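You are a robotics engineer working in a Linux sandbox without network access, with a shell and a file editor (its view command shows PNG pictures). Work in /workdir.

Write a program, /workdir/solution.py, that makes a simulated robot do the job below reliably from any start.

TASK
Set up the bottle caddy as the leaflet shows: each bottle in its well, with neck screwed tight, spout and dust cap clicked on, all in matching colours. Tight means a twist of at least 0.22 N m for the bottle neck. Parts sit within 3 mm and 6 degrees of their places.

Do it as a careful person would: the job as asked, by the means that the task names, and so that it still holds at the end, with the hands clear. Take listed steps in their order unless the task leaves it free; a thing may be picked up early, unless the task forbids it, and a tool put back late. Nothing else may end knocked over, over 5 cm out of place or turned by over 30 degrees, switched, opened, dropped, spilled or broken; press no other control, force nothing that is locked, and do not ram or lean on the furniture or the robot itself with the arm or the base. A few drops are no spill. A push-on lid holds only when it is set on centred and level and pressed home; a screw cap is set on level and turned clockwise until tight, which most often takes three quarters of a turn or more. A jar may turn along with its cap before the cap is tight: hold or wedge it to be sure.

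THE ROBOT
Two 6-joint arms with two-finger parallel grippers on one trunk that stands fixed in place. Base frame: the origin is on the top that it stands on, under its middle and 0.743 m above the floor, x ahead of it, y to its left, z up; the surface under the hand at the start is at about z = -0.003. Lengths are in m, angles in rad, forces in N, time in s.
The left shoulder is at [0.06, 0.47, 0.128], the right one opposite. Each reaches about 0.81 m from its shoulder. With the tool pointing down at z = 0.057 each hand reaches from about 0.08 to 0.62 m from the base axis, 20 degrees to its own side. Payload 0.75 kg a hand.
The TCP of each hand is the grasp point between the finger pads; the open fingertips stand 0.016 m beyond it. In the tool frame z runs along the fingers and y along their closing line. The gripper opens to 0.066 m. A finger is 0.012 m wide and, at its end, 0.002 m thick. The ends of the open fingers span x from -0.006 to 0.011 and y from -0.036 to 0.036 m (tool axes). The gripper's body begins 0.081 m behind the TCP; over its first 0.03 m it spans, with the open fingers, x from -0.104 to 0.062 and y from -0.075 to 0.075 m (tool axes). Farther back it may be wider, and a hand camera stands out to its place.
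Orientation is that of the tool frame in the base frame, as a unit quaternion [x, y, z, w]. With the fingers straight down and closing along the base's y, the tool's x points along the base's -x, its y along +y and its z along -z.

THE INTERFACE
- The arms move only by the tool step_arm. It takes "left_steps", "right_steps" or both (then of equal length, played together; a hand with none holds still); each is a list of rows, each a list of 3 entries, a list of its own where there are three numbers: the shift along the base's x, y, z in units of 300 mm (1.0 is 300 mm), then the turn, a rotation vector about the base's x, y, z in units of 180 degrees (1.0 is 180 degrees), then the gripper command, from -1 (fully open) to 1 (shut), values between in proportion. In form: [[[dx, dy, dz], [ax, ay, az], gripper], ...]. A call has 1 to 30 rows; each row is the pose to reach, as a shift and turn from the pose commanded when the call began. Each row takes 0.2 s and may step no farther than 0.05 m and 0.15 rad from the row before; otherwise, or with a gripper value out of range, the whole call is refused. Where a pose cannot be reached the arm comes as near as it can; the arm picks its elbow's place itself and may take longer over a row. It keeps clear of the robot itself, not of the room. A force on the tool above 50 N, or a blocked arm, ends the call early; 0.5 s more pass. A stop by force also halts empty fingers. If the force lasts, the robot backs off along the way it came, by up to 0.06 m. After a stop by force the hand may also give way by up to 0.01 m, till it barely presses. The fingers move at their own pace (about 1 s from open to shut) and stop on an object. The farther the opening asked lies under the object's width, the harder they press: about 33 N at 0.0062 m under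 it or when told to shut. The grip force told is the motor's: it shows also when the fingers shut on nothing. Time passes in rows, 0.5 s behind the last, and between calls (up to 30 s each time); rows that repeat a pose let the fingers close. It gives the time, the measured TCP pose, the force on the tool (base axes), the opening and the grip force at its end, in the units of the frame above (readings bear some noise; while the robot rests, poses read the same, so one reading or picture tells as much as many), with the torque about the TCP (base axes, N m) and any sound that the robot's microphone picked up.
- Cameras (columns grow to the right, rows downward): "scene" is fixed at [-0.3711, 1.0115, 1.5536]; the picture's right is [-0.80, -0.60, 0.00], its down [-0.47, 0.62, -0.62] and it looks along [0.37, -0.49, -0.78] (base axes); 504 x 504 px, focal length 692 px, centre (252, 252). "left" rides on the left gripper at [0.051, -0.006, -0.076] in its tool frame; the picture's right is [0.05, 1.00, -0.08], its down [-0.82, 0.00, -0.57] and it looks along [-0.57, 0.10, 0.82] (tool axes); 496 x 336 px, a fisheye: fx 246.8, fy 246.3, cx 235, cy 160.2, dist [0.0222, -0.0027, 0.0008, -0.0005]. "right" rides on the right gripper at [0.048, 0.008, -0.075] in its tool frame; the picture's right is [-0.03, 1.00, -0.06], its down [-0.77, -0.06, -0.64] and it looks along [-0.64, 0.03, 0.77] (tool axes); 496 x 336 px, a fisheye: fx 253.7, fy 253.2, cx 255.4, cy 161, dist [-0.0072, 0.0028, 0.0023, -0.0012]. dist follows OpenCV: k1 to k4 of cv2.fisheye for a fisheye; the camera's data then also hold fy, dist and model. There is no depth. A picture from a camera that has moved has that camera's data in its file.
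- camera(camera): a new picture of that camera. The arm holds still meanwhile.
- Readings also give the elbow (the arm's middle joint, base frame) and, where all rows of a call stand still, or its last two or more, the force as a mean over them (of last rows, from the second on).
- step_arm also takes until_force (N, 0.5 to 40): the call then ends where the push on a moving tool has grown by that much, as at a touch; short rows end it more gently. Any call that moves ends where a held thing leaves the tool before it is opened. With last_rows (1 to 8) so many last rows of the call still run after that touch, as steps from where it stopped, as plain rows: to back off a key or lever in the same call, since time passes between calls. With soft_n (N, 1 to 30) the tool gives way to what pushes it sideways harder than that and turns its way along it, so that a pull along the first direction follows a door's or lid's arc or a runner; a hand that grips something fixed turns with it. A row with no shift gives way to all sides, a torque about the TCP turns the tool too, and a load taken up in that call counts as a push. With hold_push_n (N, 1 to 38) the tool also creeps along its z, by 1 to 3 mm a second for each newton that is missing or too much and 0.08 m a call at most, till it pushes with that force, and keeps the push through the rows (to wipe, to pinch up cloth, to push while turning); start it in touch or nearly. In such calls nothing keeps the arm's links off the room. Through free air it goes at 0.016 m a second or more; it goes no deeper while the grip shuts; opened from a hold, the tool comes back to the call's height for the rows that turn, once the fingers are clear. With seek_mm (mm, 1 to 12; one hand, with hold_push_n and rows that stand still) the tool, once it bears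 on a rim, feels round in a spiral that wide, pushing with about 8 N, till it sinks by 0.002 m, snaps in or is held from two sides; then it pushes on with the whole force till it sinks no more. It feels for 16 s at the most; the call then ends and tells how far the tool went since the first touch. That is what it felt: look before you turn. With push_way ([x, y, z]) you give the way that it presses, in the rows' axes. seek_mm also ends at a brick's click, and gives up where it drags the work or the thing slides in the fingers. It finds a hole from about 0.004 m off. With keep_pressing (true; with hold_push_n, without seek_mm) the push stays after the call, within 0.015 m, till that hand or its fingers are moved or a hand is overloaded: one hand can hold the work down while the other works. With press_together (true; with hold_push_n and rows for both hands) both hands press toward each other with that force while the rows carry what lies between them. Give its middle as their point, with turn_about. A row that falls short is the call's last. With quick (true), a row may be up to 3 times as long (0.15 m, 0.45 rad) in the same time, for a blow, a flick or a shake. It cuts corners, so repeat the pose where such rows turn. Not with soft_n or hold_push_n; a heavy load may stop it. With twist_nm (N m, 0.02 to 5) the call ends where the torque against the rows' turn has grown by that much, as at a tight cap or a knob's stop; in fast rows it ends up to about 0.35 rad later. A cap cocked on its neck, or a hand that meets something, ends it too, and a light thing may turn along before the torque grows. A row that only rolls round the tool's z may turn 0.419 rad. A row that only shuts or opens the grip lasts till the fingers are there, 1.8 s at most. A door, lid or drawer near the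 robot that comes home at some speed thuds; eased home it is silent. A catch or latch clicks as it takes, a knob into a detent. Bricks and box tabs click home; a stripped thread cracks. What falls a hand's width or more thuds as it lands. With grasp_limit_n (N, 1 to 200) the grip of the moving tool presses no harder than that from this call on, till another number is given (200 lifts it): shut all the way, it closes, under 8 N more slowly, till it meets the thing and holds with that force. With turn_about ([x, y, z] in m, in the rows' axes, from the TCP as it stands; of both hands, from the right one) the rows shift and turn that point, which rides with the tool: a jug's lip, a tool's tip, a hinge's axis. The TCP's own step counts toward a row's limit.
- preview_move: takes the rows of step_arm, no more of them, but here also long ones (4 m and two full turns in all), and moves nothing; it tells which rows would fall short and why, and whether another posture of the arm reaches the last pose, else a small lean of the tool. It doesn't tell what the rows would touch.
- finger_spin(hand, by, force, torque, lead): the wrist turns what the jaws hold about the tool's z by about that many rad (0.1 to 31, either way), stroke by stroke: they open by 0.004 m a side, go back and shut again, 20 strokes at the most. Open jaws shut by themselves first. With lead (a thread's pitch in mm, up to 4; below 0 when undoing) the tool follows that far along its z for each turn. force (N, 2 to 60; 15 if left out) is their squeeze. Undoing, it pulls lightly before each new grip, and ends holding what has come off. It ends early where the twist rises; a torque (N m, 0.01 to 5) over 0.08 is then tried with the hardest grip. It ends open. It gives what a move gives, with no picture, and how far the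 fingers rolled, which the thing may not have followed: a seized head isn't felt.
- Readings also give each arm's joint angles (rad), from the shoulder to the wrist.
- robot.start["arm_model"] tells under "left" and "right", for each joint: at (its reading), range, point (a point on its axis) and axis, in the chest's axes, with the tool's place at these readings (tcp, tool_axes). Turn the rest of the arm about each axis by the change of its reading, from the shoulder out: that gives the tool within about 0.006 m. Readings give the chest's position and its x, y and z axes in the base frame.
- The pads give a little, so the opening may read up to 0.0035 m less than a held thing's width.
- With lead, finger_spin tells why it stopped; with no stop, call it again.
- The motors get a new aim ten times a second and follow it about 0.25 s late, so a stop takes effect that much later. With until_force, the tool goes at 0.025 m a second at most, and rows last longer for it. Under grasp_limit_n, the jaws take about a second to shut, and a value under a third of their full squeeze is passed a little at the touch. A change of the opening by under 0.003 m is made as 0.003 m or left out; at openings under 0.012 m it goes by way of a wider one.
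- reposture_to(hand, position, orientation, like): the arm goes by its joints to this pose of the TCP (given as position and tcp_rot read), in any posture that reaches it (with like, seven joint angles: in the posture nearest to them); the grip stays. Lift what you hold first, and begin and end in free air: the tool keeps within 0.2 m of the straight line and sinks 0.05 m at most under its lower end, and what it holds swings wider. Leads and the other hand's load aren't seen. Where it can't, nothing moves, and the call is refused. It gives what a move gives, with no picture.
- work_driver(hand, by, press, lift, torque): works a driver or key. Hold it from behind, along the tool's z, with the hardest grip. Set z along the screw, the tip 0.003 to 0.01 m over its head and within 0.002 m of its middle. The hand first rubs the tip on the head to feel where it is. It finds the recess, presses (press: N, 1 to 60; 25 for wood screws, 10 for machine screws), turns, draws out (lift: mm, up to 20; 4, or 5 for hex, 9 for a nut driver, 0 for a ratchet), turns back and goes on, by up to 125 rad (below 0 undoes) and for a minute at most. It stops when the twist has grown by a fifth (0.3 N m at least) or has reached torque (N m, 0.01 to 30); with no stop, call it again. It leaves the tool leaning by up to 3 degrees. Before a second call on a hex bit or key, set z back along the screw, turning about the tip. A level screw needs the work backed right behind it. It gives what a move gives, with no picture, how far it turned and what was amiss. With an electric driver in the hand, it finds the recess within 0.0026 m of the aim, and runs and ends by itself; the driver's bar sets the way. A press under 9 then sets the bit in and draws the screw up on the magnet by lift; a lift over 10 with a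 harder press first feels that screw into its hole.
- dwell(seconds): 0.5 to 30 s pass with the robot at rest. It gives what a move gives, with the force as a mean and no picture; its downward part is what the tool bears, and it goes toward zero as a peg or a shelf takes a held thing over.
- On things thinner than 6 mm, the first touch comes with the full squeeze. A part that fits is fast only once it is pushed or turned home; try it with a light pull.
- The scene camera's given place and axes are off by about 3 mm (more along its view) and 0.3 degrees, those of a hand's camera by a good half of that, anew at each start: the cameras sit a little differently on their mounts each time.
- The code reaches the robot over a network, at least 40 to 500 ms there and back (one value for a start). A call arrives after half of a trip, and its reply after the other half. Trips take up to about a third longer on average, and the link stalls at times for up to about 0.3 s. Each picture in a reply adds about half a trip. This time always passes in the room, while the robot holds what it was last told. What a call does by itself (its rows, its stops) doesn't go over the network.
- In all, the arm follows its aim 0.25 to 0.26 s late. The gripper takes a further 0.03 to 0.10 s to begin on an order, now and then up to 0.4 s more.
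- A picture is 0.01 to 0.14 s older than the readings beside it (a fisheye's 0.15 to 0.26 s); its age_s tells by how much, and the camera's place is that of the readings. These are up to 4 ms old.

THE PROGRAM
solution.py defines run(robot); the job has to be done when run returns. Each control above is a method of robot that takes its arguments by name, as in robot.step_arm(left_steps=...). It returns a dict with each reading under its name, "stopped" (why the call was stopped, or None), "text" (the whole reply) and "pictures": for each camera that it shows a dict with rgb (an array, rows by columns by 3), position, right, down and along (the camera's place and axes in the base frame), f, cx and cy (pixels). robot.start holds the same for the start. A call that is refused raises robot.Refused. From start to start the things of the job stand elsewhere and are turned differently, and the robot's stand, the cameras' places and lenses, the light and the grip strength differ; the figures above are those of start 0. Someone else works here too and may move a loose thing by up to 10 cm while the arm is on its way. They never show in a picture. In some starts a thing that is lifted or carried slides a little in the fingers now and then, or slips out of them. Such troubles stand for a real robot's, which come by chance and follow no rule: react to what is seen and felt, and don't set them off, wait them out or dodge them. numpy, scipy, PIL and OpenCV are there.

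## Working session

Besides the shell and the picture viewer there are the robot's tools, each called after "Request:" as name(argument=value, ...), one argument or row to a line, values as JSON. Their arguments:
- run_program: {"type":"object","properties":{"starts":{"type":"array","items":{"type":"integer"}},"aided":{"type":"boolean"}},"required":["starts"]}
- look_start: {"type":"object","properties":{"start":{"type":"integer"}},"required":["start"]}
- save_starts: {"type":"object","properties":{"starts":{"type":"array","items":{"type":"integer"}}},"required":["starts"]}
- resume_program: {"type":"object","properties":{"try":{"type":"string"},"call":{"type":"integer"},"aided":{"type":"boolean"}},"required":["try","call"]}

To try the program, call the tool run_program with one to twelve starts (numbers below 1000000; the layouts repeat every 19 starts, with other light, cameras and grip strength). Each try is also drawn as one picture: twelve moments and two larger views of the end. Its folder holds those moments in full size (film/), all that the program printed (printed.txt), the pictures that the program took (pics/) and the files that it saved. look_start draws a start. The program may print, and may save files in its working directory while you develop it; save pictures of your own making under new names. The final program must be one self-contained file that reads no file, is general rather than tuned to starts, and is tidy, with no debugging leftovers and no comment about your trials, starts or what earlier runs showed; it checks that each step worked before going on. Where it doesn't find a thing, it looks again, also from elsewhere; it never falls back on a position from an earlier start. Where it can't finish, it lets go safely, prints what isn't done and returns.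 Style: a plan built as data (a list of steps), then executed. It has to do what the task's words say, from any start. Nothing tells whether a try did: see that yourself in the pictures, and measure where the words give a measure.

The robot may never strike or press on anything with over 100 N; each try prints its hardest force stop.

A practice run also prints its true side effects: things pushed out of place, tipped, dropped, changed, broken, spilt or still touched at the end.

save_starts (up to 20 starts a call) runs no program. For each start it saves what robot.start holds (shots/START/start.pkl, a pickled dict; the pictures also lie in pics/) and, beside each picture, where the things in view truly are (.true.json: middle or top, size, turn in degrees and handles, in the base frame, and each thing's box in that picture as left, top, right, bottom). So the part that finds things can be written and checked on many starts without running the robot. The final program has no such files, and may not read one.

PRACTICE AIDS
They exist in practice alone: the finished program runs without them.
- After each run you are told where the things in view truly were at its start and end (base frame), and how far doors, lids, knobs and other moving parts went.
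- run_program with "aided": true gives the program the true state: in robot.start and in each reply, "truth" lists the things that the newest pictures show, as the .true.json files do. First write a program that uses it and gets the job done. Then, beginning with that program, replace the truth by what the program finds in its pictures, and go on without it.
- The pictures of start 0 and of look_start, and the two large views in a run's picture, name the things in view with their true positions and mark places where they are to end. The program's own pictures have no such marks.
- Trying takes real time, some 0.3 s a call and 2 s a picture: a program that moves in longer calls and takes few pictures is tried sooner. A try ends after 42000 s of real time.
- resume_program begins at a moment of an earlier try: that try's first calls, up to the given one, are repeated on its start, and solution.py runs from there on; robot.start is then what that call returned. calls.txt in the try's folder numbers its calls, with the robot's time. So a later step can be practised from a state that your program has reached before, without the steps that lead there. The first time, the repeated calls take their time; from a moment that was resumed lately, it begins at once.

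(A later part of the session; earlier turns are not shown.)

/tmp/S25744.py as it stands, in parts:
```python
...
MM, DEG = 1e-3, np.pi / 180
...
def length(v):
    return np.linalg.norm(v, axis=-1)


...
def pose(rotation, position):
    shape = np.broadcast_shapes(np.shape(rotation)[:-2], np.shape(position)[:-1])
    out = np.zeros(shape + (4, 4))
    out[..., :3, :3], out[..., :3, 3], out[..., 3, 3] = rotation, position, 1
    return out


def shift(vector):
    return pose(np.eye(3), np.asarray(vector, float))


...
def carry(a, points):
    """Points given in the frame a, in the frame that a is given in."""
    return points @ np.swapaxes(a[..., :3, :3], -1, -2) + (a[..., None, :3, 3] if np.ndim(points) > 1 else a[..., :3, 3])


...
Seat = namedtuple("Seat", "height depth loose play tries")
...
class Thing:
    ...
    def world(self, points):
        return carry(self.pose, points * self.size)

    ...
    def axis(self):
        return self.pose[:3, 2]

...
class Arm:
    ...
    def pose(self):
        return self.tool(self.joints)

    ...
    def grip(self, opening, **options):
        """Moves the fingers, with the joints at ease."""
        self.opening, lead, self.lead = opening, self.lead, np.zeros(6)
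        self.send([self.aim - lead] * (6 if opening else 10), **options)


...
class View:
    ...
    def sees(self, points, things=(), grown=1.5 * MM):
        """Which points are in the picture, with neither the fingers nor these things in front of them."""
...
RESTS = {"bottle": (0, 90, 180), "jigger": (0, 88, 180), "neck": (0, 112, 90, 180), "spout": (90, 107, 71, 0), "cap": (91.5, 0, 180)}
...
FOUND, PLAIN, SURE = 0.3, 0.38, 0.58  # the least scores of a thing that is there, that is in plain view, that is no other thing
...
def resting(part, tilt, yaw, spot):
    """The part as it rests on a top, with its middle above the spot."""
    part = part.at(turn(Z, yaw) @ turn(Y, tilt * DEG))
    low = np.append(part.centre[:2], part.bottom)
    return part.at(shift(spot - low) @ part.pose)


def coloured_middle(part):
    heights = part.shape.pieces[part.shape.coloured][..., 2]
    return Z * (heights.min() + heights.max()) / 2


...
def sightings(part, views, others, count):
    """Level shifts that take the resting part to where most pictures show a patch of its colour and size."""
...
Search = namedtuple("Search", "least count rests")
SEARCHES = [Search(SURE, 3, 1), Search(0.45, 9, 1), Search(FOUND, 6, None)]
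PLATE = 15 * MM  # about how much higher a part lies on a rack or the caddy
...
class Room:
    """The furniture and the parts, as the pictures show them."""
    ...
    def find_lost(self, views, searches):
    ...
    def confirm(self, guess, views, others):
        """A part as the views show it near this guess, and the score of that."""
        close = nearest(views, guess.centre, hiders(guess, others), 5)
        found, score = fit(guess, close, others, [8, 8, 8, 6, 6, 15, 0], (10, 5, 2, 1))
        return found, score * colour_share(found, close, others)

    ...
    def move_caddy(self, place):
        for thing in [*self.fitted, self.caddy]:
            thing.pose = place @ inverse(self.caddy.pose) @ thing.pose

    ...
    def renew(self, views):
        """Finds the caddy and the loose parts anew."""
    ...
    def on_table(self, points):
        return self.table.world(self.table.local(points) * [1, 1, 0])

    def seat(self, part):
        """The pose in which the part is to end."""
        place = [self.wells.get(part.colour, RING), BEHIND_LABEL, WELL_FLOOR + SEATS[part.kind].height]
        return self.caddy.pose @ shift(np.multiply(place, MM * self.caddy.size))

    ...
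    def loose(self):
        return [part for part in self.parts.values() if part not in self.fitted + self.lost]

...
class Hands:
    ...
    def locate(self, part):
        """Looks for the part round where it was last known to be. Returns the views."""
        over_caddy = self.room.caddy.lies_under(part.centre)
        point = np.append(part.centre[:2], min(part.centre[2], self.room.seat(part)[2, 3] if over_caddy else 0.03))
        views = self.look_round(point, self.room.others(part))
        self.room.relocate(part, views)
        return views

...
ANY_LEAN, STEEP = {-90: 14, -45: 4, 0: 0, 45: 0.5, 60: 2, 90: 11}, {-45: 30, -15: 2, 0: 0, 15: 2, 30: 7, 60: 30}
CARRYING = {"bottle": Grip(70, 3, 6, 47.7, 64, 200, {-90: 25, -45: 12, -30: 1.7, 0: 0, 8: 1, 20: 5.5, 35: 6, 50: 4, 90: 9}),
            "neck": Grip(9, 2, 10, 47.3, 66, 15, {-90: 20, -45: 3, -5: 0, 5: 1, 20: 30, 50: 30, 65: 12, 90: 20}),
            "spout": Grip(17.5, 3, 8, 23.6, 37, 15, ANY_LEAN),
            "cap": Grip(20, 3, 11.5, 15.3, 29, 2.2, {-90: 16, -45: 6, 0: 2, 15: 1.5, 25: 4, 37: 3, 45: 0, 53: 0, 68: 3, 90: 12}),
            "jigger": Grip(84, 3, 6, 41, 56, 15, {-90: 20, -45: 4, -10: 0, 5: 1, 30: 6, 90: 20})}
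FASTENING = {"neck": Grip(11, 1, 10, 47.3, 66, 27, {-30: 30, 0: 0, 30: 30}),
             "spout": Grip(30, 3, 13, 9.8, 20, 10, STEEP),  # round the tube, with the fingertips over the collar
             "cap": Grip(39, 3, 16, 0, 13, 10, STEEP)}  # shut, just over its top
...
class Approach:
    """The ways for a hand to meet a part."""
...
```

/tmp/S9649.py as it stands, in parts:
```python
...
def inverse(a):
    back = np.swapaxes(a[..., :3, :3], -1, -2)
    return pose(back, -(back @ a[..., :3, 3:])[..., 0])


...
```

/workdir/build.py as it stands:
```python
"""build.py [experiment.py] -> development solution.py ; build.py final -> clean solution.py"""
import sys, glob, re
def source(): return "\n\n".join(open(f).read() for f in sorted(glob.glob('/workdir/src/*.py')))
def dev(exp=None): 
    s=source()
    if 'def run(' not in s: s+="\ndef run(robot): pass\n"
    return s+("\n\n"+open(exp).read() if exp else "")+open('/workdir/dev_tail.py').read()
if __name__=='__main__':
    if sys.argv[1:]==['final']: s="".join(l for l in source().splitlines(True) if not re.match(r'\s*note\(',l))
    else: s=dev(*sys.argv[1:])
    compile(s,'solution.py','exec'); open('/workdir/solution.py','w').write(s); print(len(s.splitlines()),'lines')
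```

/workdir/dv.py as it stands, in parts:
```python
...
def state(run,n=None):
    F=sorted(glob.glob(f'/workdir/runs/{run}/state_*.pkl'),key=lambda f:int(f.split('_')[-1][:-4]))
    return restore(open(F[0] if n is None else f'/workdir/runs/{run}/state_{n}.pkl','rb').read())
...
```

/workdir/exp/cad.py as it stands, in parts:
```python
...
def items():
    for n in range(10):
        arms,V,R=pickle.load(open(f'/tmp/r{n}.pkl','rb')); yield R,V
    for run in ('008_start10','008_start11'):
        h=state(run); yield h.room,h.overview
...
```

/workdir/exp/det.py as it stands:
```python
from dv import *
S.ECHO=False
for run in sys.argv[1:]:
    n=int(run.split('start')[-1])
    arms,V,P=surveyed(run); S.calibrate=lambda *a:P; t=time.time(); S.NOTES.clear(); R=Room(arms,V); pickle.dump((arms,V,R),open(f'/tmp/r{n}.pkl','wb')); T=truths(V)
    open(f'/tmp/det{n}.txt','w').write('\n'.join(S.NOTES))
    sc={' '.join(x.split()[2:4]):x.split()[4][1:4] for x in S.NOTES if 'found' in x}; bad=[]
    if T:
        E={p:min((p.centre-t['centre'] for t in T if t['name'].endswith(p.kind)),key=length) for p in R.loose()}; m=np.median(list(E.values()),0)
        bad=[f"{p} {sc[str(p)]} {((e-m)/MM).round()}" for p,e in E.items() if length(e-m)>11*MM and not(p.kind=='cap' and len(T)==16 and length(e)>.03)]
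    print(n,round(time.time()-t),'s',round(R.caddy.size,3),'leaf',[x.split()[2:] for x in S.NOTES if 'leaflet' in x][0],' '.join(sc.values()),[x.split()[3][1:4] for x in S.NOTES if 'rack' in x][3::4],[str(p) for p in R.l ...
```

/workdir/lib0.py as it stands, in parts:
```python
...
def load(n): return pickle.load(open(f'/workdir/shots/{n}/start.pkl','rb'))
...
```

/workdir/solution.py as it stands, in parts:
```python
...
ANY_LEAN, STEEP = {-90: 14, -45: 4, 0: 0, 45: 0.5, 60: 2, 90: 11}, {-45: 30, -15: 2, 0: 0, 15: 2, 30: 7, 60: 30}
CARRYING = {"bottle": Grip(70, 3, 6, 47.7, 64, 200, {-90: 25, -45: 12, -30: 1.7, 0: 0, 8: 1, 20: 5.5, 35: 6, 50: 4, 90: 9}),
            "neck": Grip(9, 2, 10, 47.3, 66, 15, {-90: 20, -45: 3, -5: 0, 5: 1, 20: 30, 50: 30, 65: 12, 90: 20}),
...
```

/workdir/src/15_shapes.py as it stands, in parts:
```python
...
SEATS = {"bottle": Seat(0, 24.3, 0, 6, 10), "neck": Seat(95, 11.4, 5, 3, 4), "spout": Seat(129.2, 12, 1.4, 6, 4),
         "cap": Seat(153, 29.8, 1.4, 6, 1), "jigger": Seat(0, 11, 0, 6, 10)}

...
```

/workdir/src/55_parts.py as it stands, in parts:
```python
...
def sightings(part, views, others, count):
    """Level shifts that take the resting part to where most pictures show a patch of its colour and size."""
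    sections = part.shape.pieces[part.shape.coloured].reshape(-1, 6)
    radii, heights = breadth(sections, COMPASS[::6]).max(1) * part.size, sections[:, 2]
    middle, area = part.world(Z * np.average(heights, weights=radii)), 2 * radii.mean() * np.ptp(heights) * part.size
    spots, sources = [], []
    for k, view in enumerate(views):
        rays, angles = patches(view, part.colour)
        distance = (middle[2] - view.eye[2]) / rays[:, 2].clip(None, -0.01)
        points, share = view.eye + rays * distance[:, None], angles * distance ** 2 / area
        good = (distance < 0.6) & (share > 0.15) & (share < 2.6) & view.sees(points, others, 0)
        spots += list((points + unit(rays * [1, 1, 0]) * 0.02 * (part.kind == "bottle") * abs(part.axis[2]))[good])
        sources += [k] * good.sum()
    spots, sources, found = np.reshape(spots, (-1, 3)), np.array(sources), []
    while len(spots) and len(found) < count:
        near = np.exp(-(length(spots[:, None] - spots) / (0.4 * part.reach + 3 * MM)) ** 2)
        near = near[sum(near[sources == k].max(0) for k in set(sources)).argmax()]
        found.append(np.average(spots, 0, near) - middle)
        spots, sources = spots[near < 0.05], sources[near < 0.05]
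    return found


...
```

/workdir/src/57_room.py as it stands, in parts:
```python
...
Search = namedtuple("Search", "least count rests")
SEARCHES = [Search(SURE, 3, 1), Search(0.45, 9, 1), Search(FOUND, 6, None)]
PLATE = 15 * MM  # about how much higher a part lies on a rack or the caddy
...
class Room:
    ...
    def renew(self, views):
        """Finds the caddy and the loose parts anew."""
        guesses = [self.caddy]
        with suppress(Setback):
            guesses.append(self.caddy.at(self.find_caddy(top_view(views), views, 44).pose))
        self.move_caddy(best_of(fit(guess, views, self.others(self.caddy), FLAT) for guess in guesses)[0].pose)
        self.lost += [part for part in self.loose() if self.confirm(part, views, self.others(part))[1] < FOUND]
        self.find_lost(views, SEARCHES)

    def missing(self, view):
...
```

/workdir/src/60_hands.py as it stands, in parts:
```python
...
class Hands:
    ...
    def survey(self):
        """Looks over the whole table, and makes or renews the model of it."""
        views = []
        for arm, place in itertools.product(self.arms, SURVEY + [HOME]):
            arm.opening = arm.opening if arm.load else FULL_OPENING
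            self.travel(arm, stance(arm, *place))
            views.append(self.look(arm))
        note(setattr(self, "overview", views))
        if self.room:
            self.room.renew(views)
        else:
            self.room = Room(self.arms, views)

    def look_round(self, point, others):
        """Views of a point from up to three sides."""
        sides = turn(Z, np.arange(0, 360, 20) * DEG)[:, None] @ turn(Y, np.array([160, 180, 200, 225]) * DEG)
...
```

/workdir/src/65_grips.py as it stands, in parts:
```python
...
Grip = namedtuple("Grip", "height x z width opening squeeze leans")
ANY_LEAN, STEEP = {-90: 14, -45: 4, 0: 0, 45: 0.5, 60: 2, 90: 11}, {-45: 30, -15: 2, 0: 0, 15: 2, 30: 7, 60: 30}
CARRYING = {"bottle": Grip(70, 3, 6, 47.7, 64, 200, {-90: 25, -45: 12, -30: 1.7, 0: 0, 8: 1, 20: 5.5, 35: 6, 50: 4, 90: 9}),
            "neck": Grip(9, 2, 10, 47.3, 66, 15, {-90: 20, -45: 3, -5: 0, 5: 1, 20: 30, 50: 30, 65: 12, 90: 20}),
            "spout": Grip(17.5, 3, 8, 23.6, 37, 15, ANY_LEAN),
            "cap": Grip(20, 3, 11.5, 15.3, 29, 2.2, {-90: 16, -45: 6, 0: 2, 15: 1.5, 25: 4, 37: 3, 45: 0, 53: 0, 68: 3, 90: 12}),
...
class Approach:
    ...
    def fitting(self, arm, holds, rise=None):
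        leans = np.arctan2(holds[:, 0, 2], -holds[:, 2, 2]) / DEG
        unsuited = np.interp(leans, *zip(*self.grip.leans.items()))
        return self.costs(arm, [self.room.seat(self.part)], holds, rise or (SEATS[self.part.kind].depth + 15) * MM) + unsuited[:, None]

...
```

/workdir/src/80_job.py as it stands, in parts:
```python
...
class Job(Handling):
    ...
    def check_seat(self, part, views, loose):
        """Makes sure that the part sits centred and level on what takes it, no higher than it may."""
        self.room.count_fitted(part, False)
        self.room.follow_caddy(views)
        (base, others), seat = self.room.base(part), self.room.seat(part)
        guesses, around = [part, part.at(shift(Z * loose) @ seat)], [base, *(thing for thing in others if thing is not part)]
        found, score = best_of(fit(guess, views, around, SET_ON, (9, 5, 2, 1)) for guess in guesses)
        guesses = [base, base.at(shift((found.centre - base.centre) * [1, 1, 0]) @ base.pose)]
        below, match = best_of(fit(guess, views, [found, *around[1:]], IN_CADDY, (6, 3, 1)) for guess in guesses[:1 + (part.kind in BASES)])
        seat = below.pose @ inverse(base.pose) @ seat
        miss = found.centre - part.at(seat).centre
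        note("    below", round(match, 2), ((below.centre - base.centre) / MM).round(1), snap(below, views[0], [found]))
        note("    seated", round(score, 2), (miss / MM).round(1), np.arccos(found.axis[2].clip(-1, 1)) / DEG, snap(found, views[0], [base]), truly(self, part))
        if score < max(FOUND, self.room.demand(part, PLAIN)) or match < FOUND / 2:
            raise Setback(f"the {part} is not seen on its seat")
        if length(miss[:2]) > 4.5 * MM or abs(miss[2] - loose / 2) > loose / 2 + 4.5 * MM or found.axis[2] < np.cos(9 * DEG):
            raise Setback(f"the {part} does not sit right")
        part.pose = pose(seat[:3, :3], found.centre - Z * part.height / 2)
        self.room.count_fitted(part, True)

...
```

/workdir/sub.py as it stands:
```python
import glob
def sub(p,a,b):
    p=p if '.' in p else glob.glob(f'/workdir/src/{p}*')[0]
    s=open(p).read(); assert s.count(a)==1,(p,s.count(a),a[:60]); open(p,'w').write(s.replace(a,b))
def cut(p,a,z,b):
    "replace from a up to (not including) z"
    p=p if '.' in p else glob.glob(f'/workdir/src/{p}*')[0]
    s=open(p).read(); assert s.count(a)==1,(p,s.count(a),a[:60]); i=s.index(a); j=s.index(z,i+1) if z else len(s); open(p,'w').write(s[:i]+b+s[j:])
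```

View /workdir/v/a.png

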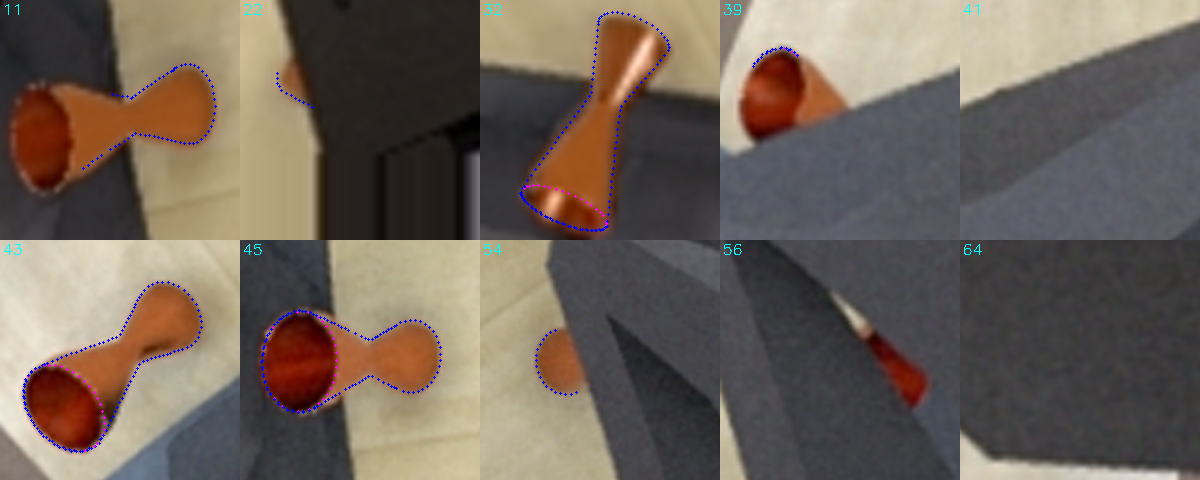

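```bash
cd /workdir && ls runs | tr '\n' ' '; ls /tmp/r*.pkl | tr '\n' ' '; df -h /tmp /workdir | tail -2; (./py exp/det.py 035_start{100,101,102,103,104} > /tmp/o1 2>&1 &  ./py exp/det.py 035_start{105,58,38,47} > /tmp/o2 2>&1; wait); cat /tmp/o1 /tmp/o2
```

```text
002_start3 003_start3 004_start0 004_start3 004_start9 005_start3 006_start3 007_start0 007_start1 007_start2 007_start3 007_start4 007_start5 007_start6 007_start7 007_start8 007_start9 008_start0 008_start10 008_start11 008_start4 009_start0 010_start0 011_start0 012_start0 012_start10 012_start4 013_start0 013_start10 013_start4 014_start4 015_start4 016_start4 017_start4 018_start4 019_start4 020_start4 021_start4 022_start4 023_start4 024_start0 024_start10 024_start4 025_start0 025_start1 025_start4 026_start4 027_start1 028_start0 028_start4 028_start6 028_start9 029_start20 029_start21 029_start22 029_start24 029_start26 029_start27 029_start29 029_start30 030_start30 031_start26 031_start27 031_start31 031_start32 031_start33 032_start34 032_start35 032_start36 032_start37 032_start39 032_start41 032_start49 033_start38 033_start40 033_start42 033_start43 033_start44 033_start47 033_start48 033_start53 033_start56 033_start58 034_start44 035_start100 035_start101 035_start102 035_start103 035_start104 035_start105 035_start106 035_start38 035_start47 035_start58 /tmp/r0.pkl /tmp/r1.pkl /tmp/r106.pkl /tmp/r2.pkl /tmp/r20.pkl /tmp/r21.pkl /tmp/r22.pkl /tmp/r24.pkl /tmp/r26.pkl /tmp/r27.pkl /tmp/r29.pkl /tmp/r3.pkl /tmp/r30.pkl /tmp/r4.pkl /tmp/r5.pkl /tmp/r6.pkl /tmp/r7.pkl /tmp/r8.pkl /tmp/r9.pkl /dev/vda        252G   11G   71G  13% /
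/dev/vda        252G   11G   71G  13% /
100 39 s 0.954 leaf ['14', '17', '424.5'] .74 .70 .74 .67 .83 .87 .79 .87 .79 .81 .54 .87 .71 .89 .92 .96 .80 ['.72', '.69'] [] []
101 39 s 0.956 leaf ['25', '15', '443.6'] .66 .71 .70 .65 .83 .79 .73 .76 .71 .81 .73 .79 .49 .92 .79 .88 .81 ['.44', '.52'] [] []
102 31 s 1.083 leaf ['15', '13', '420.4'] .67 .71 .59 .66 .87 .82 .75 .82 .59 .80 .83 .79 .62 .91 .88 .87 .84 ['.57', '.38'] [] []
103 33 s 0.966 leaf ['15', '16', '441'] .80 .70 .73 .70 .88 .80 .79 .88 .66 .87 .80 .90 .78 .85 .88 .96 .84 ['.55', '.57'] [] []
104 34 s 1.028 leaf ['15', '13', '425.9'] .75 .71 .84 .78 .83 .73 .81 .83 .66 .87 .67 .65 .48 .92 .83 .84 .83 ['.69', '.55'] [] []
105 31 s 1.068 leaf ['15', '14', '445.7'] .84 .77 .74 .74 .74 .84 .81 .87 .77 .86 .83 .91 .66 .93 .87 .86 .89 ['.65', '.63'] [] []
58 56 s 0.933 leaf ['17', '13', '393.1'] .71 .73 .66 .72 .76 .83 .78 .89 .79 .86 .80 .87 .58 .89 .89 .94 .88 ['.67', '.69'] [] []
38 33 s 1.014 leaf ['18', '15', '431.1'] .79 .76 .76 .69 .84 .80 .82 .86 .80 .85 .88 .87 .85 .95 .86 .96 .86 ['.56', '.53'] [] []
47 30 s 1.029 leaf ['14', '14', '425.9'] .66 .74 .69 .68 .80 .71 .71 .82 .80 .88 .63 .78 .69 .92 .81 .72 .68 ['.66', '.62'] [] []
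```

```bash
cd /workdir && cat > /tmp/e.py <<'E'
from sub import *
sub('55','''    while len(spots) and len(found) < count:
        near = np.exp(-(length(spots[:, None] - spots) / (0.4 * part.reach + 3 * MM)) ** 2)
        near = near[sum(near[sources == k].max(0) for k in set(sources)).argmax()]
        found.append(np.average(spots, 0, near) - middle)
        spots, sources = spots[near < 0.05], sources[near < 0.05]
''','''    chances = PRIOR + sum(view.sees(spots, others, 0) & (length(spots - view.eye) < 0.6) for view in views)
    while len(spots) and len(found) < count:
        near = np.exp(-(length(spots[:, None] - spots) / (0.4 * part.reach + 3 * MM)) ** 2)
        near = near[(sum(near[sources == k].max(0) for k in set(sources)) / chances).argmax()]
        found.append(np.average(spots, 0, near) - middle)
        spots, sources, chances = spots[near < 0.05], sources[near < 0.05], chances[near < 0.05]
''')
E
PYTHONPATH=. python3 /tmp/e.py; cat > exp/rank.py <<'E'
from dv import *
S.ECHO=False
out={p:[] for p in (1e6,8,4,2)}
for f in sys.argv[1:]:
    try: arms,V,R=pickle.load(open(f,'rb'))
    except Exception as e: print(f,e); continue
    for p in R.loose():
        if p.kind in('spout','cap'): tilt=RESTS[p.kind][0]
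        else: tilt=0
        if abs(np.cos(tilt*DEG)-p.axis[2])>.3:
            if p.kind=='jigger': p.pose=resting(p,0,0,R.on_table(np.array([0.0574,-0.318,0]))).pose
            else: continue
        others=[R.caddy,*R.fixtures]+[q for q in R.parts.values() if q.kind=='bottle' and p.kind!='bottle']
        lift=PLATE if p.bottom-R.on_table(p.centre)[2]>.007 else 0
        base=resting(p,tilt,0,R.on_table(.3*X)+Z*lift)
        for pr in out:
            S.PRIOR=pr
            d=[length((m+base.world(coloured_middle(p))-p.world(coloured_middle(p)))[:2]) for m in sightings(base,V,others,25)]
            r=next((i for i,x in enumerate(d) if x<.3*p.reach+.004),99); out[pr].append((r,f[6:-4],str(p)))
for pr,v in out.items(): print(pr,sorted(Counter(r for r,*_ in v).items()),[x for x in v if x[0]>2])
E
(./py exp/rank.py /tmp/r10?.pkl /tmp/r38.pkl /tmp/r47.pkl /tmp/r58.pkl /tmp/r3{0,}.pkl /tmp/r4.pkl > /tmp/o1 2>&1 & ./py exp/rank.py /tmp/r2?.pkl /tmp/r{0,1,2,5,6,7,8,9}.pkl > /tmp/o2 2>&1; wait); cat /tmp/o1 /tmp/o2
```

```text
1000000.0 [(0, 111), (1, 77), (2, 22), (3, 5), (4, 1), (7, 1), (13, 1), (99, 2)] [(3, '101', 'orange neck'), (3, '102', 'orange neck'), (99, '104', 'orange cap'), (4, '106', 'orange bottle'), (13, '106', 'copper jigger'), (3, '38', 'orange neck'), (99, '47', 'orange cap'), (3, '58', 'orange neck'), (7, '30', 'copper jigger'), (3, '3', 'orange spout')]
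8 [(0, 120), (1, 83), (2, 11), (3, 2), (4, 2), (99, 2)] [(3, '101', 'orange neck'), (99, '104', 'orange cap'), (4, '106', 'copper jigger'), (3, '38', 'orange neck'), (99, '47', 'orange cap'), (4, '30', 'copper jigger')]
4 [(0, 135), (1, 74), (2, 6), (3, 3), (99, 2)] [(3, '101', 'orange neck'), (99, '104', 'orange cap'), (3, '106', 'copper jigger'), (3, '38', 'orange neck'), (99, '47', 'orange cap')]
2 [(0, 138), (1, 71), (2, 7), (3, 2), (99, 2)] [(3, '101', 'orange neck'), (99, '104', 'orange cap'), (3, '38', 'orange neck'), (99, '47', 'orange cap')]
1000000.0 [(0, 137), (1, 87), (2, 21), (3, 5), (4, 1), (99, 3)] [(3, '22', 'orange cap'), (3, '24', 'orange neck'), (99, '29', 'yellow cap'), (4, '0', 'orange neck'), (3, '1', 'orange neck'), (99, '1', 'yellow cap'), (3, '2', 'orange neck'), (3, '6', 'orange neck'), (99, '9', 'orange cap')]
8 [(0, 148), (1, 86), (2, 13), (3, 4), (99, 3)] [(3, '22', 'orange cap'), (99, '29', 'yellow cap'), (3, '0', 'red bottle'), (3, '0', 'orange neck'), (99, '1', 'yellow cap'), (3, '6', 'orange neck'), (99, '9', 'orange cap')]
4 [(0, 155), (1, 83), (2, 10), (3, 3), (99, 3)] [(99, '29', 'yellow cap'), (3, '0', 'red bottle'), (3, '0', 'orange neck'), (99, '1', 'yellow cap'), (3, '6', 'orange neck'), (99, '9', 'orange cap')]
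2 [(0, 155), (1, 85), (2, 9), (3, 2), (99, 3)] [(99, '29', 'yellow cap'), (3, '0', 'red bottle'), (3, '0', 'orange neck'), (99, '1', 'yellow cap'), (99, '9', 'orange cap')]
```

```bash
cd /workdir && cat > /tmp/e.py <<'E'
from sub import *
sub('55','chances = PRIOR + sum(','chances = 2 + sum(')
sub('55','to where most pictures show a patch of its colour and size.','to where the pictures most often show a patch of its colour and size.')
sub('57','Search(0.45, 9, 1)','Search(0.45, 14, 1)')
sub('57','''        self.lost += [part for part in self.loose() if self.confirm(part, views, self.others(part))[1] < FOUND]
        self.find_lost(views, SEARCHES)
''','''        self.lost += self.doubtful(views, FOUND)
        self.find_lost(views, SEARCHES)

    def doubtful(self, views, least):
        return [part for part in self.loose() if self.confirm(part, views, self.others(part))[1] < least]
''')
sub('60','''        if self.room:
            self.room.renew(views)
        else:
            self.room = Room(self.arms, views)
''','''        if self.room:
            return self.room.renew(views)
        self.room = Room(self.arms, views)
        for part in self.room.doubtful(views, 0.45):
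            with suppress(Setback):
                self.locate(part)
''')
sub('15','"cap": Seat(153, 29.8, 1.4, 6, 1)','"cap": Seat(153, 29.8, 1.4, 8.5, 1)')
sub('65','''ANY_LEAN, STEEP = {-90: 14, -45: 4, 0: 0, 45: 0.5, 60: 2, 90: 11}, {-45: 30, -15: 2, 0: 0, 15: 2, 30: 7, 60: 30}
''','''STEEP = {-45: 30, -15: 2, 0: 0, 15: 2, 30: 7, 60: 30}
''')
sub('65','37, 15, ANY_LEAN)','37, 15, {-90: 14, -45: 4, 0: 0, 20: 0.3, 30: 4, 38: 4, 45: 1, 52: 1, 60: 2, 90: 11})')
sub('65','''        unsuited = np.interp(leans, *zip(*self.grip.leans.items()))
''','''        feet, axes = holds[:, :3, 3], holds[:, :3, 2]
        sights = carry(inverse(arm.mount), feet - 0.016 * axes + self.part.shape.radius * np.cross(axes, Y))  # the seat's near edge
        unsuited = np.interp(leans, *zip(*self.grip.leans.items())) + (60 * (np.arctan2(-sights[:, 1], sights[:, 2]) - 0.58)).clip(0, 6)
''')
sub('80','''        part.pose = pose(seat[:3, :3], found.centre - Z * part.height / 2)
''','''        astray = (below.centre - base.centre) * [1, 1, 0] * (match > SURE)  # a bottle shows where its well is, but for its play
        self.room.move_caddy(shift(astray - astray.clip(-1.5 * MM, 1.5 * MM)) @ self.room.caddy.pose)
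        part.pose = pose(seat[:3, :3], found.centre - Z * part.height / 2)
''')
E
PYTHONPATH=. python3 /tmp/e.py; grep -n ANY_LEAN src/*; cat > exp/t1.py <<'E'
from dv import *
for run in ('035_start47','035_start58','035_start102'):
  h=state(run)
  for arm in h.arms:
    for kind,G in [(k,CARRYING[k]) for k in CARRYING]+[(k,FASTENING[k]) for k in FASTENING]:
        p=h.room.parts[kind,'copper' if kind=='jigger' else 'red']; A=Approach(h.room,h.arms,p,G); holds=A.holds
        feet, axes = holds[:, :3, 3], holds[:, :3, 2]
        s = carry(inverse(arm.mount), feet - 0.016 * axes + p.shape.radius * np.cross(axes, Y))
        pen=(60 * (np.arctan2(-s[:, 1], s[:, 2]) - 0.58)).clip(0, 6); leans = np.arctan2(holds[:, 0, 2], -holds[:, 2, 2]) / DEG
        if pen.any(): print(run,arm.side,kind,[(round(l),round(x,1)) for l,x in zip(leans.tolist(),pen.tolist()) if x>0 and l>-60])
E
./py exp/t1.py
```

```text
035_start47 left bottle [(-60, 6.0), (-52, 6.0), (-45, 6.0), (-38, 6.0), (-30, 6.0), (-22, 6.0), (-15, 6.0), (-7, 6.0), (0, 2.4)]
035_start47 left spout [(-60, 0.1)]
035_start47 left cap [(-60, 0.9), (-52, 0.1)]
035_start47 left jigger [(-60, 6.0), (-52, 6.0), (-45, 6.0), (-38, 6.0), (-30, 6.0), (-22, 6.0), (-15, 6.0), (-7, 2.8)]
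035_start47 left spout [(-60, 6.0), (-52, 6.0), (-45, 4.6), (-38, 2.9), (-30, 0.9)]
035_start47 left cap [(-60, 6.0), (-52, 6.0), (-45, 6.0), (-38, 4.5), (-30, 2.1)]
035_start47 right bottle [(-60, 6.0), (-52, 6.0), (-45, 6.0), (-38, 6.0), (-30, 6.0), (-22, 6.0), (-15, 6.0), (-7, 5.9), (0, 1.8)]
035_start47 right cap [(-60, 0.3)]
035_start47 right jigger [(-60, 6.0), (-52, 6.0), (-45, 6.0), (-38, 6.0), (-30, 6.0), (-22, 6.0), (-15, 6.0), (-7, 2.1)]
035_start47 right spout [(-60, 6.0), (-52, 5.7), (-45, 4.1), (-38, 2.3), (-30, 0.3)]
035_start47 right cap [(-60, 6.0), (-52, 6.0), (-45, 6.0), (-38, 4.0), (-30, 1.5)]
035_start58 left bottle [(-60, 6.0), (-52, 6.0), (-45, 6.0), (-38, 6.0), (-30, 6.0), (-22, 6.0), (-15, 4.3), (-7, 0.5)]
035_start58 left jigger [(-60, 6.0), (-52, 6.0), (-45, 6.0), (-38, 6.0), (-30, 6.0), (-22, 4.7), (-15, 0.6)]
035_start58 left spout [(-60, 0.6)]
035_start58 left cap [(-60, 3.6), (-52, 1.9)]
035_start58 right bottle [(-60, 6.0), (-52, 6.0), (-45, 6.0), (-38, 6.0), (-30, 6.0), (-22, 6.0), (-15, 3.1)]
035_start58 right jigger [(-60, 6.0), (-52, 6.0), (-45, 6.0), (-38, 6.0), (-30, 6.0), (-22, 3.6)]
035_start58 right cap [(-60, 1.5)]
035_start102 left bottle [(-60, 6.0), (-52, 6.0), (-45, 6.0), (-38, 6.0), (-30, 6.0), (-22, 6.0), (-15, 2.8)]
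035_start102 left jigger [(-60, 6.0), (-52, 6.0), (-45, 6.0), (-38, 6.0), (-30, 6.0), (-22, 3.8)]
035_start102 left spout [(-60, 0.9)]
035_start102 left cap [(-60, 4.1), (-52, 2.1)]
035_start102 right bottle [(-60, 6.0), (-52, 6.0), (-45, 6.0), (-38, 6.0), (-30, 6.0), (-22, 6.0), (-15, 6.0), (-7, 3.8)]
035_start102 right jigger [(-60, 6.0), (-52, 6.0), (-45, 6.0), (-38, 6.0), (-30, 6.0), (-22, 6.0), (-15, 4.6), (-7, 0.4)]
035_start102 right spout [(-60, 4.6), (-52, 3.3), (-45, 1.8), (-38, 0.1)]
035_start102 right cap [(-60, 6.0), (-52, 6.0), (-45, 4.2), (-38, 2.0)]
```

```bash
cd /workdir && cat > /tmp/e.py <<'E'
from sub import *
sub('65','''        feet, axes = holds[:, :3, 3], holds[:, :3, 2]
        sights = carry(inverse(arm.mount), feet - 0.016 * axes + self.part.shape.radius * np.cross(axes, Y))  # the seat's near edge
        unsuited = np.interp(leans, *zip(*self.grip.leans.items())) + (60 * (np.arctan2(-sights[:, 1], sights[:, 2]) - 0.58)).clip(0, 6)
''','''        unsuited = np.interp(leans, *zip(*self.grip.leans.items()))
''')
sub('65','-45: 12, -30: 1.7, 0: 0,','-45: 12, -30: 3.2, -15: 1, 0: 0,')
E
PYTHONPATH=. python3 /tmp/e.py; cat build.py; python3 build.py final; python3 -m pyflakes solution.py 2>&1 | head; wc solution.py; grep -n "note\|snap(\|truly\|traceback\|checkpoint" solution.py; awk 'length>140' solution.py | wc -l;  awk 'length>130' solution.py | wc -l; awk 'length>120' solution.py | wc -l; cat src/10_geom.py src/40_calib.py
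```

```text
"""build.py [experiment.py] -> development solution.py ; build.py final -> clean solution.py"""
import sys, glob, re
def source(): return "\n\n".join(open(f).read() for f in sorted(glob.glob('/workdir/src/*.py')))
def dev(exp=None): 
    s=source()
    if 'def run(' not in s: s+="\ndef run(robot): pass\n"
    return s+("\n\n"+open(exp).read() if exp else "")+open('/workdir/dev_tail.py').read()
if __name__=='__main__':
    if sys.argv[1:]==['final']: s="".join(l for l in source().splitlines(True) if not re.match(r'\s*note\(',l))
    else: s=dev(*sys.argv[1:])
    compile(s,'solution.py','exec'); open('/workdir/solution.py','w').write(s); print(len(s.splitlines()),'lines')
1970 lines
python3.13: No module named pyflakes
  1970  13293 106453 solution.py
606:    def push_till_snap(self):
1874:        choice.arm.push_till_snap()
2
19
72
# ---------------------------------------------------------------- geometry
# A pose is a 4 x 4 matrix; most functions also take stacks of them.

def length(v):
    return np.linalg.norm(v, axis=-1)


def unit(v):
    v = np.asarray(v, float)
    return v / (length(v)[..., None] + 1e-12)


def dot(a, b):
    return np.sum(a * b, axis=-1)


def heading(angle):
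    return np.stack([np.cos(angle), np.sin(angle), np.zeros(np.shape(angle))], -1)


def pose(rotation, position):
    shape = np.broadcast_shapes(np.shape(rotation)[:-2], np.shape(position)[:-1])
    out = np.zeros(shape + (4, 4))
    out[..., :3, :3], out[..., :3, 3], out[..., 3, 3] = rotation, position, 1
    return out


def shift(vector):
    return pose(np.eye(3), np.asarray(vector, float))


def turn(axis, angle=1.0):
    vector = np.asarray(axis, float) * np.asarray(angle, float)[..., None]
    matrix = Rotation.from_rotvec(vector.reshape(-1, 3)).as_matrix()
    return pose(matrix.reshape(vector.shape + (3,)), np.zeros(3))


def frame(z, y, position):
    """The pose whose z axis is z and whose y axis is as near to y as can be."""
    z, y = np.broadcast_arrays(unit(z), y)
    x = unit(np.cross(y, z))
    return pose(np.stack([x, np.cross(z, x), z], -1), position)


def carry(a, points):
    """Points given in the frame a, in the frame that a is given in."""
    return points @ np.swapaxes(a[..., :3, :3], -1, -2) + (a[..., None, :3, 3] if np.ndim(points) > 1 else a[..., :3, 3])


def nudged(a, step):
    """The pose a, shifted and turned along its own axes by a 6-vector."""
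    return a @ shift(step[..., :3]) @ turn(step[..., 3:])


def gap(a, b):
    """Shift and rotation vector, in base axes, that lead from pose b to pose a."""
    spin = a[..., :3, :3] @ np.swapaxes(b[..., :3, :3], -1, -2)
    return a[..., :3, 3] - b[..., :3, 3], Rotation.from_matrix(spin).as_rotvec()


def between(a, b, count):
    """Poses along the straight way from a to b, both included."""
    move, spin = gap(b, a)
    share = np.linspace(0, 1, count)
    return pose(turn(spin, share)[:, :3, :3] @ a[:3, :3], a[:3, 3] + share[:, None] * move)


def solve(residuals, start, spread, scales, noise):
    """Robust Gauss-Newton. Each unknown has a prior of 0 +- spread; residuals gives one row a measurement."""
    x = np.array(start, float)
    for scale in scales:
        miss = residuals(x)
        weight = 1 / (1 + dot(miss, miss) / scale ** 2)[:, None] / noise
        slope = np.stack([((residuals(x + d) - miss) * weight).ravel() / 1e-6 for d in np.eye(len(x)) * 1e-6], 1)
        normal = slope.T @ slope + np.diag(1 / np.square(spread))
        x -= np.linalg.solve(normal, slope.T @ (miss * weight).ravel() + x / np.square(spread))
    return x
# ---------------------------------------------------------------- calibration

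def match_features(views):
    """Picture number and bearing of every feature, and the pairs of features that look alike."""
    sift = cv2.SIFT_create(nfeatures=900, contrastThreshold=0.012, enable_precise_upscale=True)
    bearings, looks = [], []
    for view in views:
        keys, look = sift.detectAndCompute(cv2.cvtColor(view.rgb, cv2.COLOR_RGB2GRAY), view.clear_mask())
        look = np.zeros((0, 128), np.float32) if look is None else look
        bearings.append(view.bearings(np.array([key.pt for key in keys]).reshape(-1, 2)))
        looks.append(np.sqrt(look / (look.sum(1, keepdims=True) + 1e-9)))
    first = np.cumsum([0] + [len(look) for look in looks])
    pairs = []
    for i, j in itertools.combinations([k for k, look in enumerate(looks) if len(look) > 1], 2):
        unlike = 1 - looks[i] @ looks[j].T
        best, nearest = unlike.argmin(1), np.partition(unlike, 1, axis=1)
        good = np.flatnonzero((nearest[:, 0] < 0.6 * nearest[:, 1]) & (unlike.argmin(0)[best] == np.arange(len(best))))
        pairs.append(np.column_stack([good + first[i], best[good] + first[j]]))
    return np.repeat(np.arange(len(views)), np.diff(first)), np.vstack(bearings), np.vstack(pairs)


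def intersect(eyes, rays, track):
    """The point nearest to the rays of each track, and by what angle each ray misses its point."""
    across = np.eye(3) - rays[:, :, None] * rays[:, None, :]
    gather = coo_matrix((np.ones(len(track)), (track, np.arange(len(track))))).tocsr()
    normal = (gather @ across.reshape(-1, 9)).reshape(-1, 3, 3) + 1e-9 * np.eye(3)
    points = np.linalg.solve(normal, (gather @ dot(across, eyes[:, None]))[..., None])[..., 0]
    return points, unit(points[track] - eyes) - rays


def mount_from_fingertips(arm, views):
    """The camera's mount, shifted so that the corners of the open fingertips lie where the pictures show them."""
    view, inward = views[0], np.array([1, -1])
    tips = np.array([8.3, 0, 16]) * MM - np.outer(inward, Y) * (np.mean([v.width for v in views]) / 2 + 0.25 * MM)
    patch = np.stack(np.meshgrid(*[np.arange(-24, 24, 0.25)] * 2), -1)
    corners = []
    for expected, way in zip(view.pixels(carry(inverse(arm.told_mount), tips)), inward):
        grey = cv2.GaussianBlur(np.mean([v.colours(expected + patch).mean(2) for v in views], 0), (0, 0), 1)
        finger = patch[grey < np.percentile(grey, [2, 70]).mean()]
        corners.append(expected + finger[np.argsort(finger @ [way, -1])[-6:]].mean(0))
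    step = solve(lambda x: view.pixels(carry(inverse(shift(x) @ arm.told_mount), tips)) - corners,
                 np.zeros(3), [3 * MM] * 3, [100] * 3, 0.3)
    note("tips", (step / MM).round(1), (view.pixels(carry(inverse(shift(step) @ arm.told_mount), tips)) - corners).ravel().round(1))
    return shift(step) @ arm.told_mount


def calibrate(arms, views):
    """Finds the joint offsets and camera mounts under which the pictures agree. Returns the points seen."""
    source, bearings, pairs = match_features(views)
    owner = np.array([arms.index(view.arm) for view in views])
    readings = np.array([view.reading for view in views])
    spread = np.tile(np.r_[np.array([0.7, 0.7, 0.7, 4, 3, 3]) * DEG, [0.05 * MM] * 3, [0.3 * DEG] * 3, [2 * MM] * 3], 2)
    mounts = [mount_from_fingertips(arm, [view for view in views if view.arm is arm]) for arm in arms]

    def sights(x, features):
        cameras = np.empty((len(views), 4, 4))
        for k, (arm, own) in enumerate(zip(arms, x.reshape(2, 15))):
            tools = shift(own[12:] - arm.footing) @ arm.tool(readings[owner == k] + own[:6])
            cameras[owner == k] = nudged(tools, own[6:12]) @ mounts[k]
        cameras = cameras[source[features]]
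        return cameras[:, :3, 3], dot(cameras[:, :3, :3], bearings[features, None])

    def skew_miss(x):
        (eye_a, ray_a), (eye_b, ray_b) = sights(x, pairs[:, 0]), sights(x, pairs[:, 1])
        base = unit(eye_b - eye_a)
        side_a, side_b = np.cross(base, ray_a), np.cross(base, ray_b)
        return (dot(side_a, ray_b) / np.sqrt(dot(side_a, side_a) + dot(side_b, side_b) + 1e-9))[:, None]

    def agreeing(x, limit):
        points, miss = intersect(*sights(x, pairs.ravel()), np.arange(pairs.size) // 2)
        return pairs[(length(miss).reshape(-1, 2).max(1) < limit) & (length(points) < 2)]

    x = np.zeros(30)
    pairs = agreeing(x, 8 * DEG)
    x = solve(skew_miss, x, spread, np.geomspace(0.08, 0.003, 12), 0.004)
    pairs = agreeing(x, 0.006)
    label = connected_components(coo_matrix((np.ones(len(pairs)), pairs.T), (len(source),) * 2), directed=False)[1]
    features = np.unique(pairs)
    for limit in (0.03, 0.008, 0.005):
        track = np.unique(label[features], return_inverse=True)[1]
        features = features[length(intersect(*sights(x, features), track)[1]) < limit]
        features = features[np.bincount(label[features])[label[features]] > 1]
        if len(features) < 300:
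            raise Setback("the pictures show too little to calibrate the arms")
        track = np.unique(label[features], return_inverse=True)[1]
        x = solve(lambda x: intersect(*sights(x, features), track)[1], x, spread, [0.003] * 2, 0.003)
    for arm, own, mount in zip(arms, x.reshape(2, 15), mounts):
        arm.meant = arm.meant + own[:6] - arm.offset
        arm.offset, arm.mount, arm.footing = own[:6], nudged(np.eye(4), own[6:12]) @ mount, own[12:]
    for view in views:
        view.place()
    points, miss = intersect(*sights(x, features), track)
    note("calib", len(pairs), (owner[source[pairs[:, 0]]] != owner[source[pairs[:, 1]]]).sum(), len(features), np.median(length(miss)) * 230, "\n", (x.reshape(2, 15) / np.r_[[DEG] * 6, [MM] * 3, [DEG] * 3, [MM] * 3]).round(2))
    return points[np.bincount(track) > 2]
```

```bash
cd /workdir && python3 build.py && timeout 560 ./py exp/dry.py 22 2>&1 | tail -5 | cut -c1-200; python3 build.py
```

```text
2077 lines
tighten green neck: the green neck does not sit right
tighten orange neck: the orange neck does not sit right
tighten red neck: the red neck does not sit right
tighten yellow neck: the yellow neck does not sit right
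22 undone 0 sim 2183 cpu 52 calls 783 pics 400 takes 25
2077 lines
```

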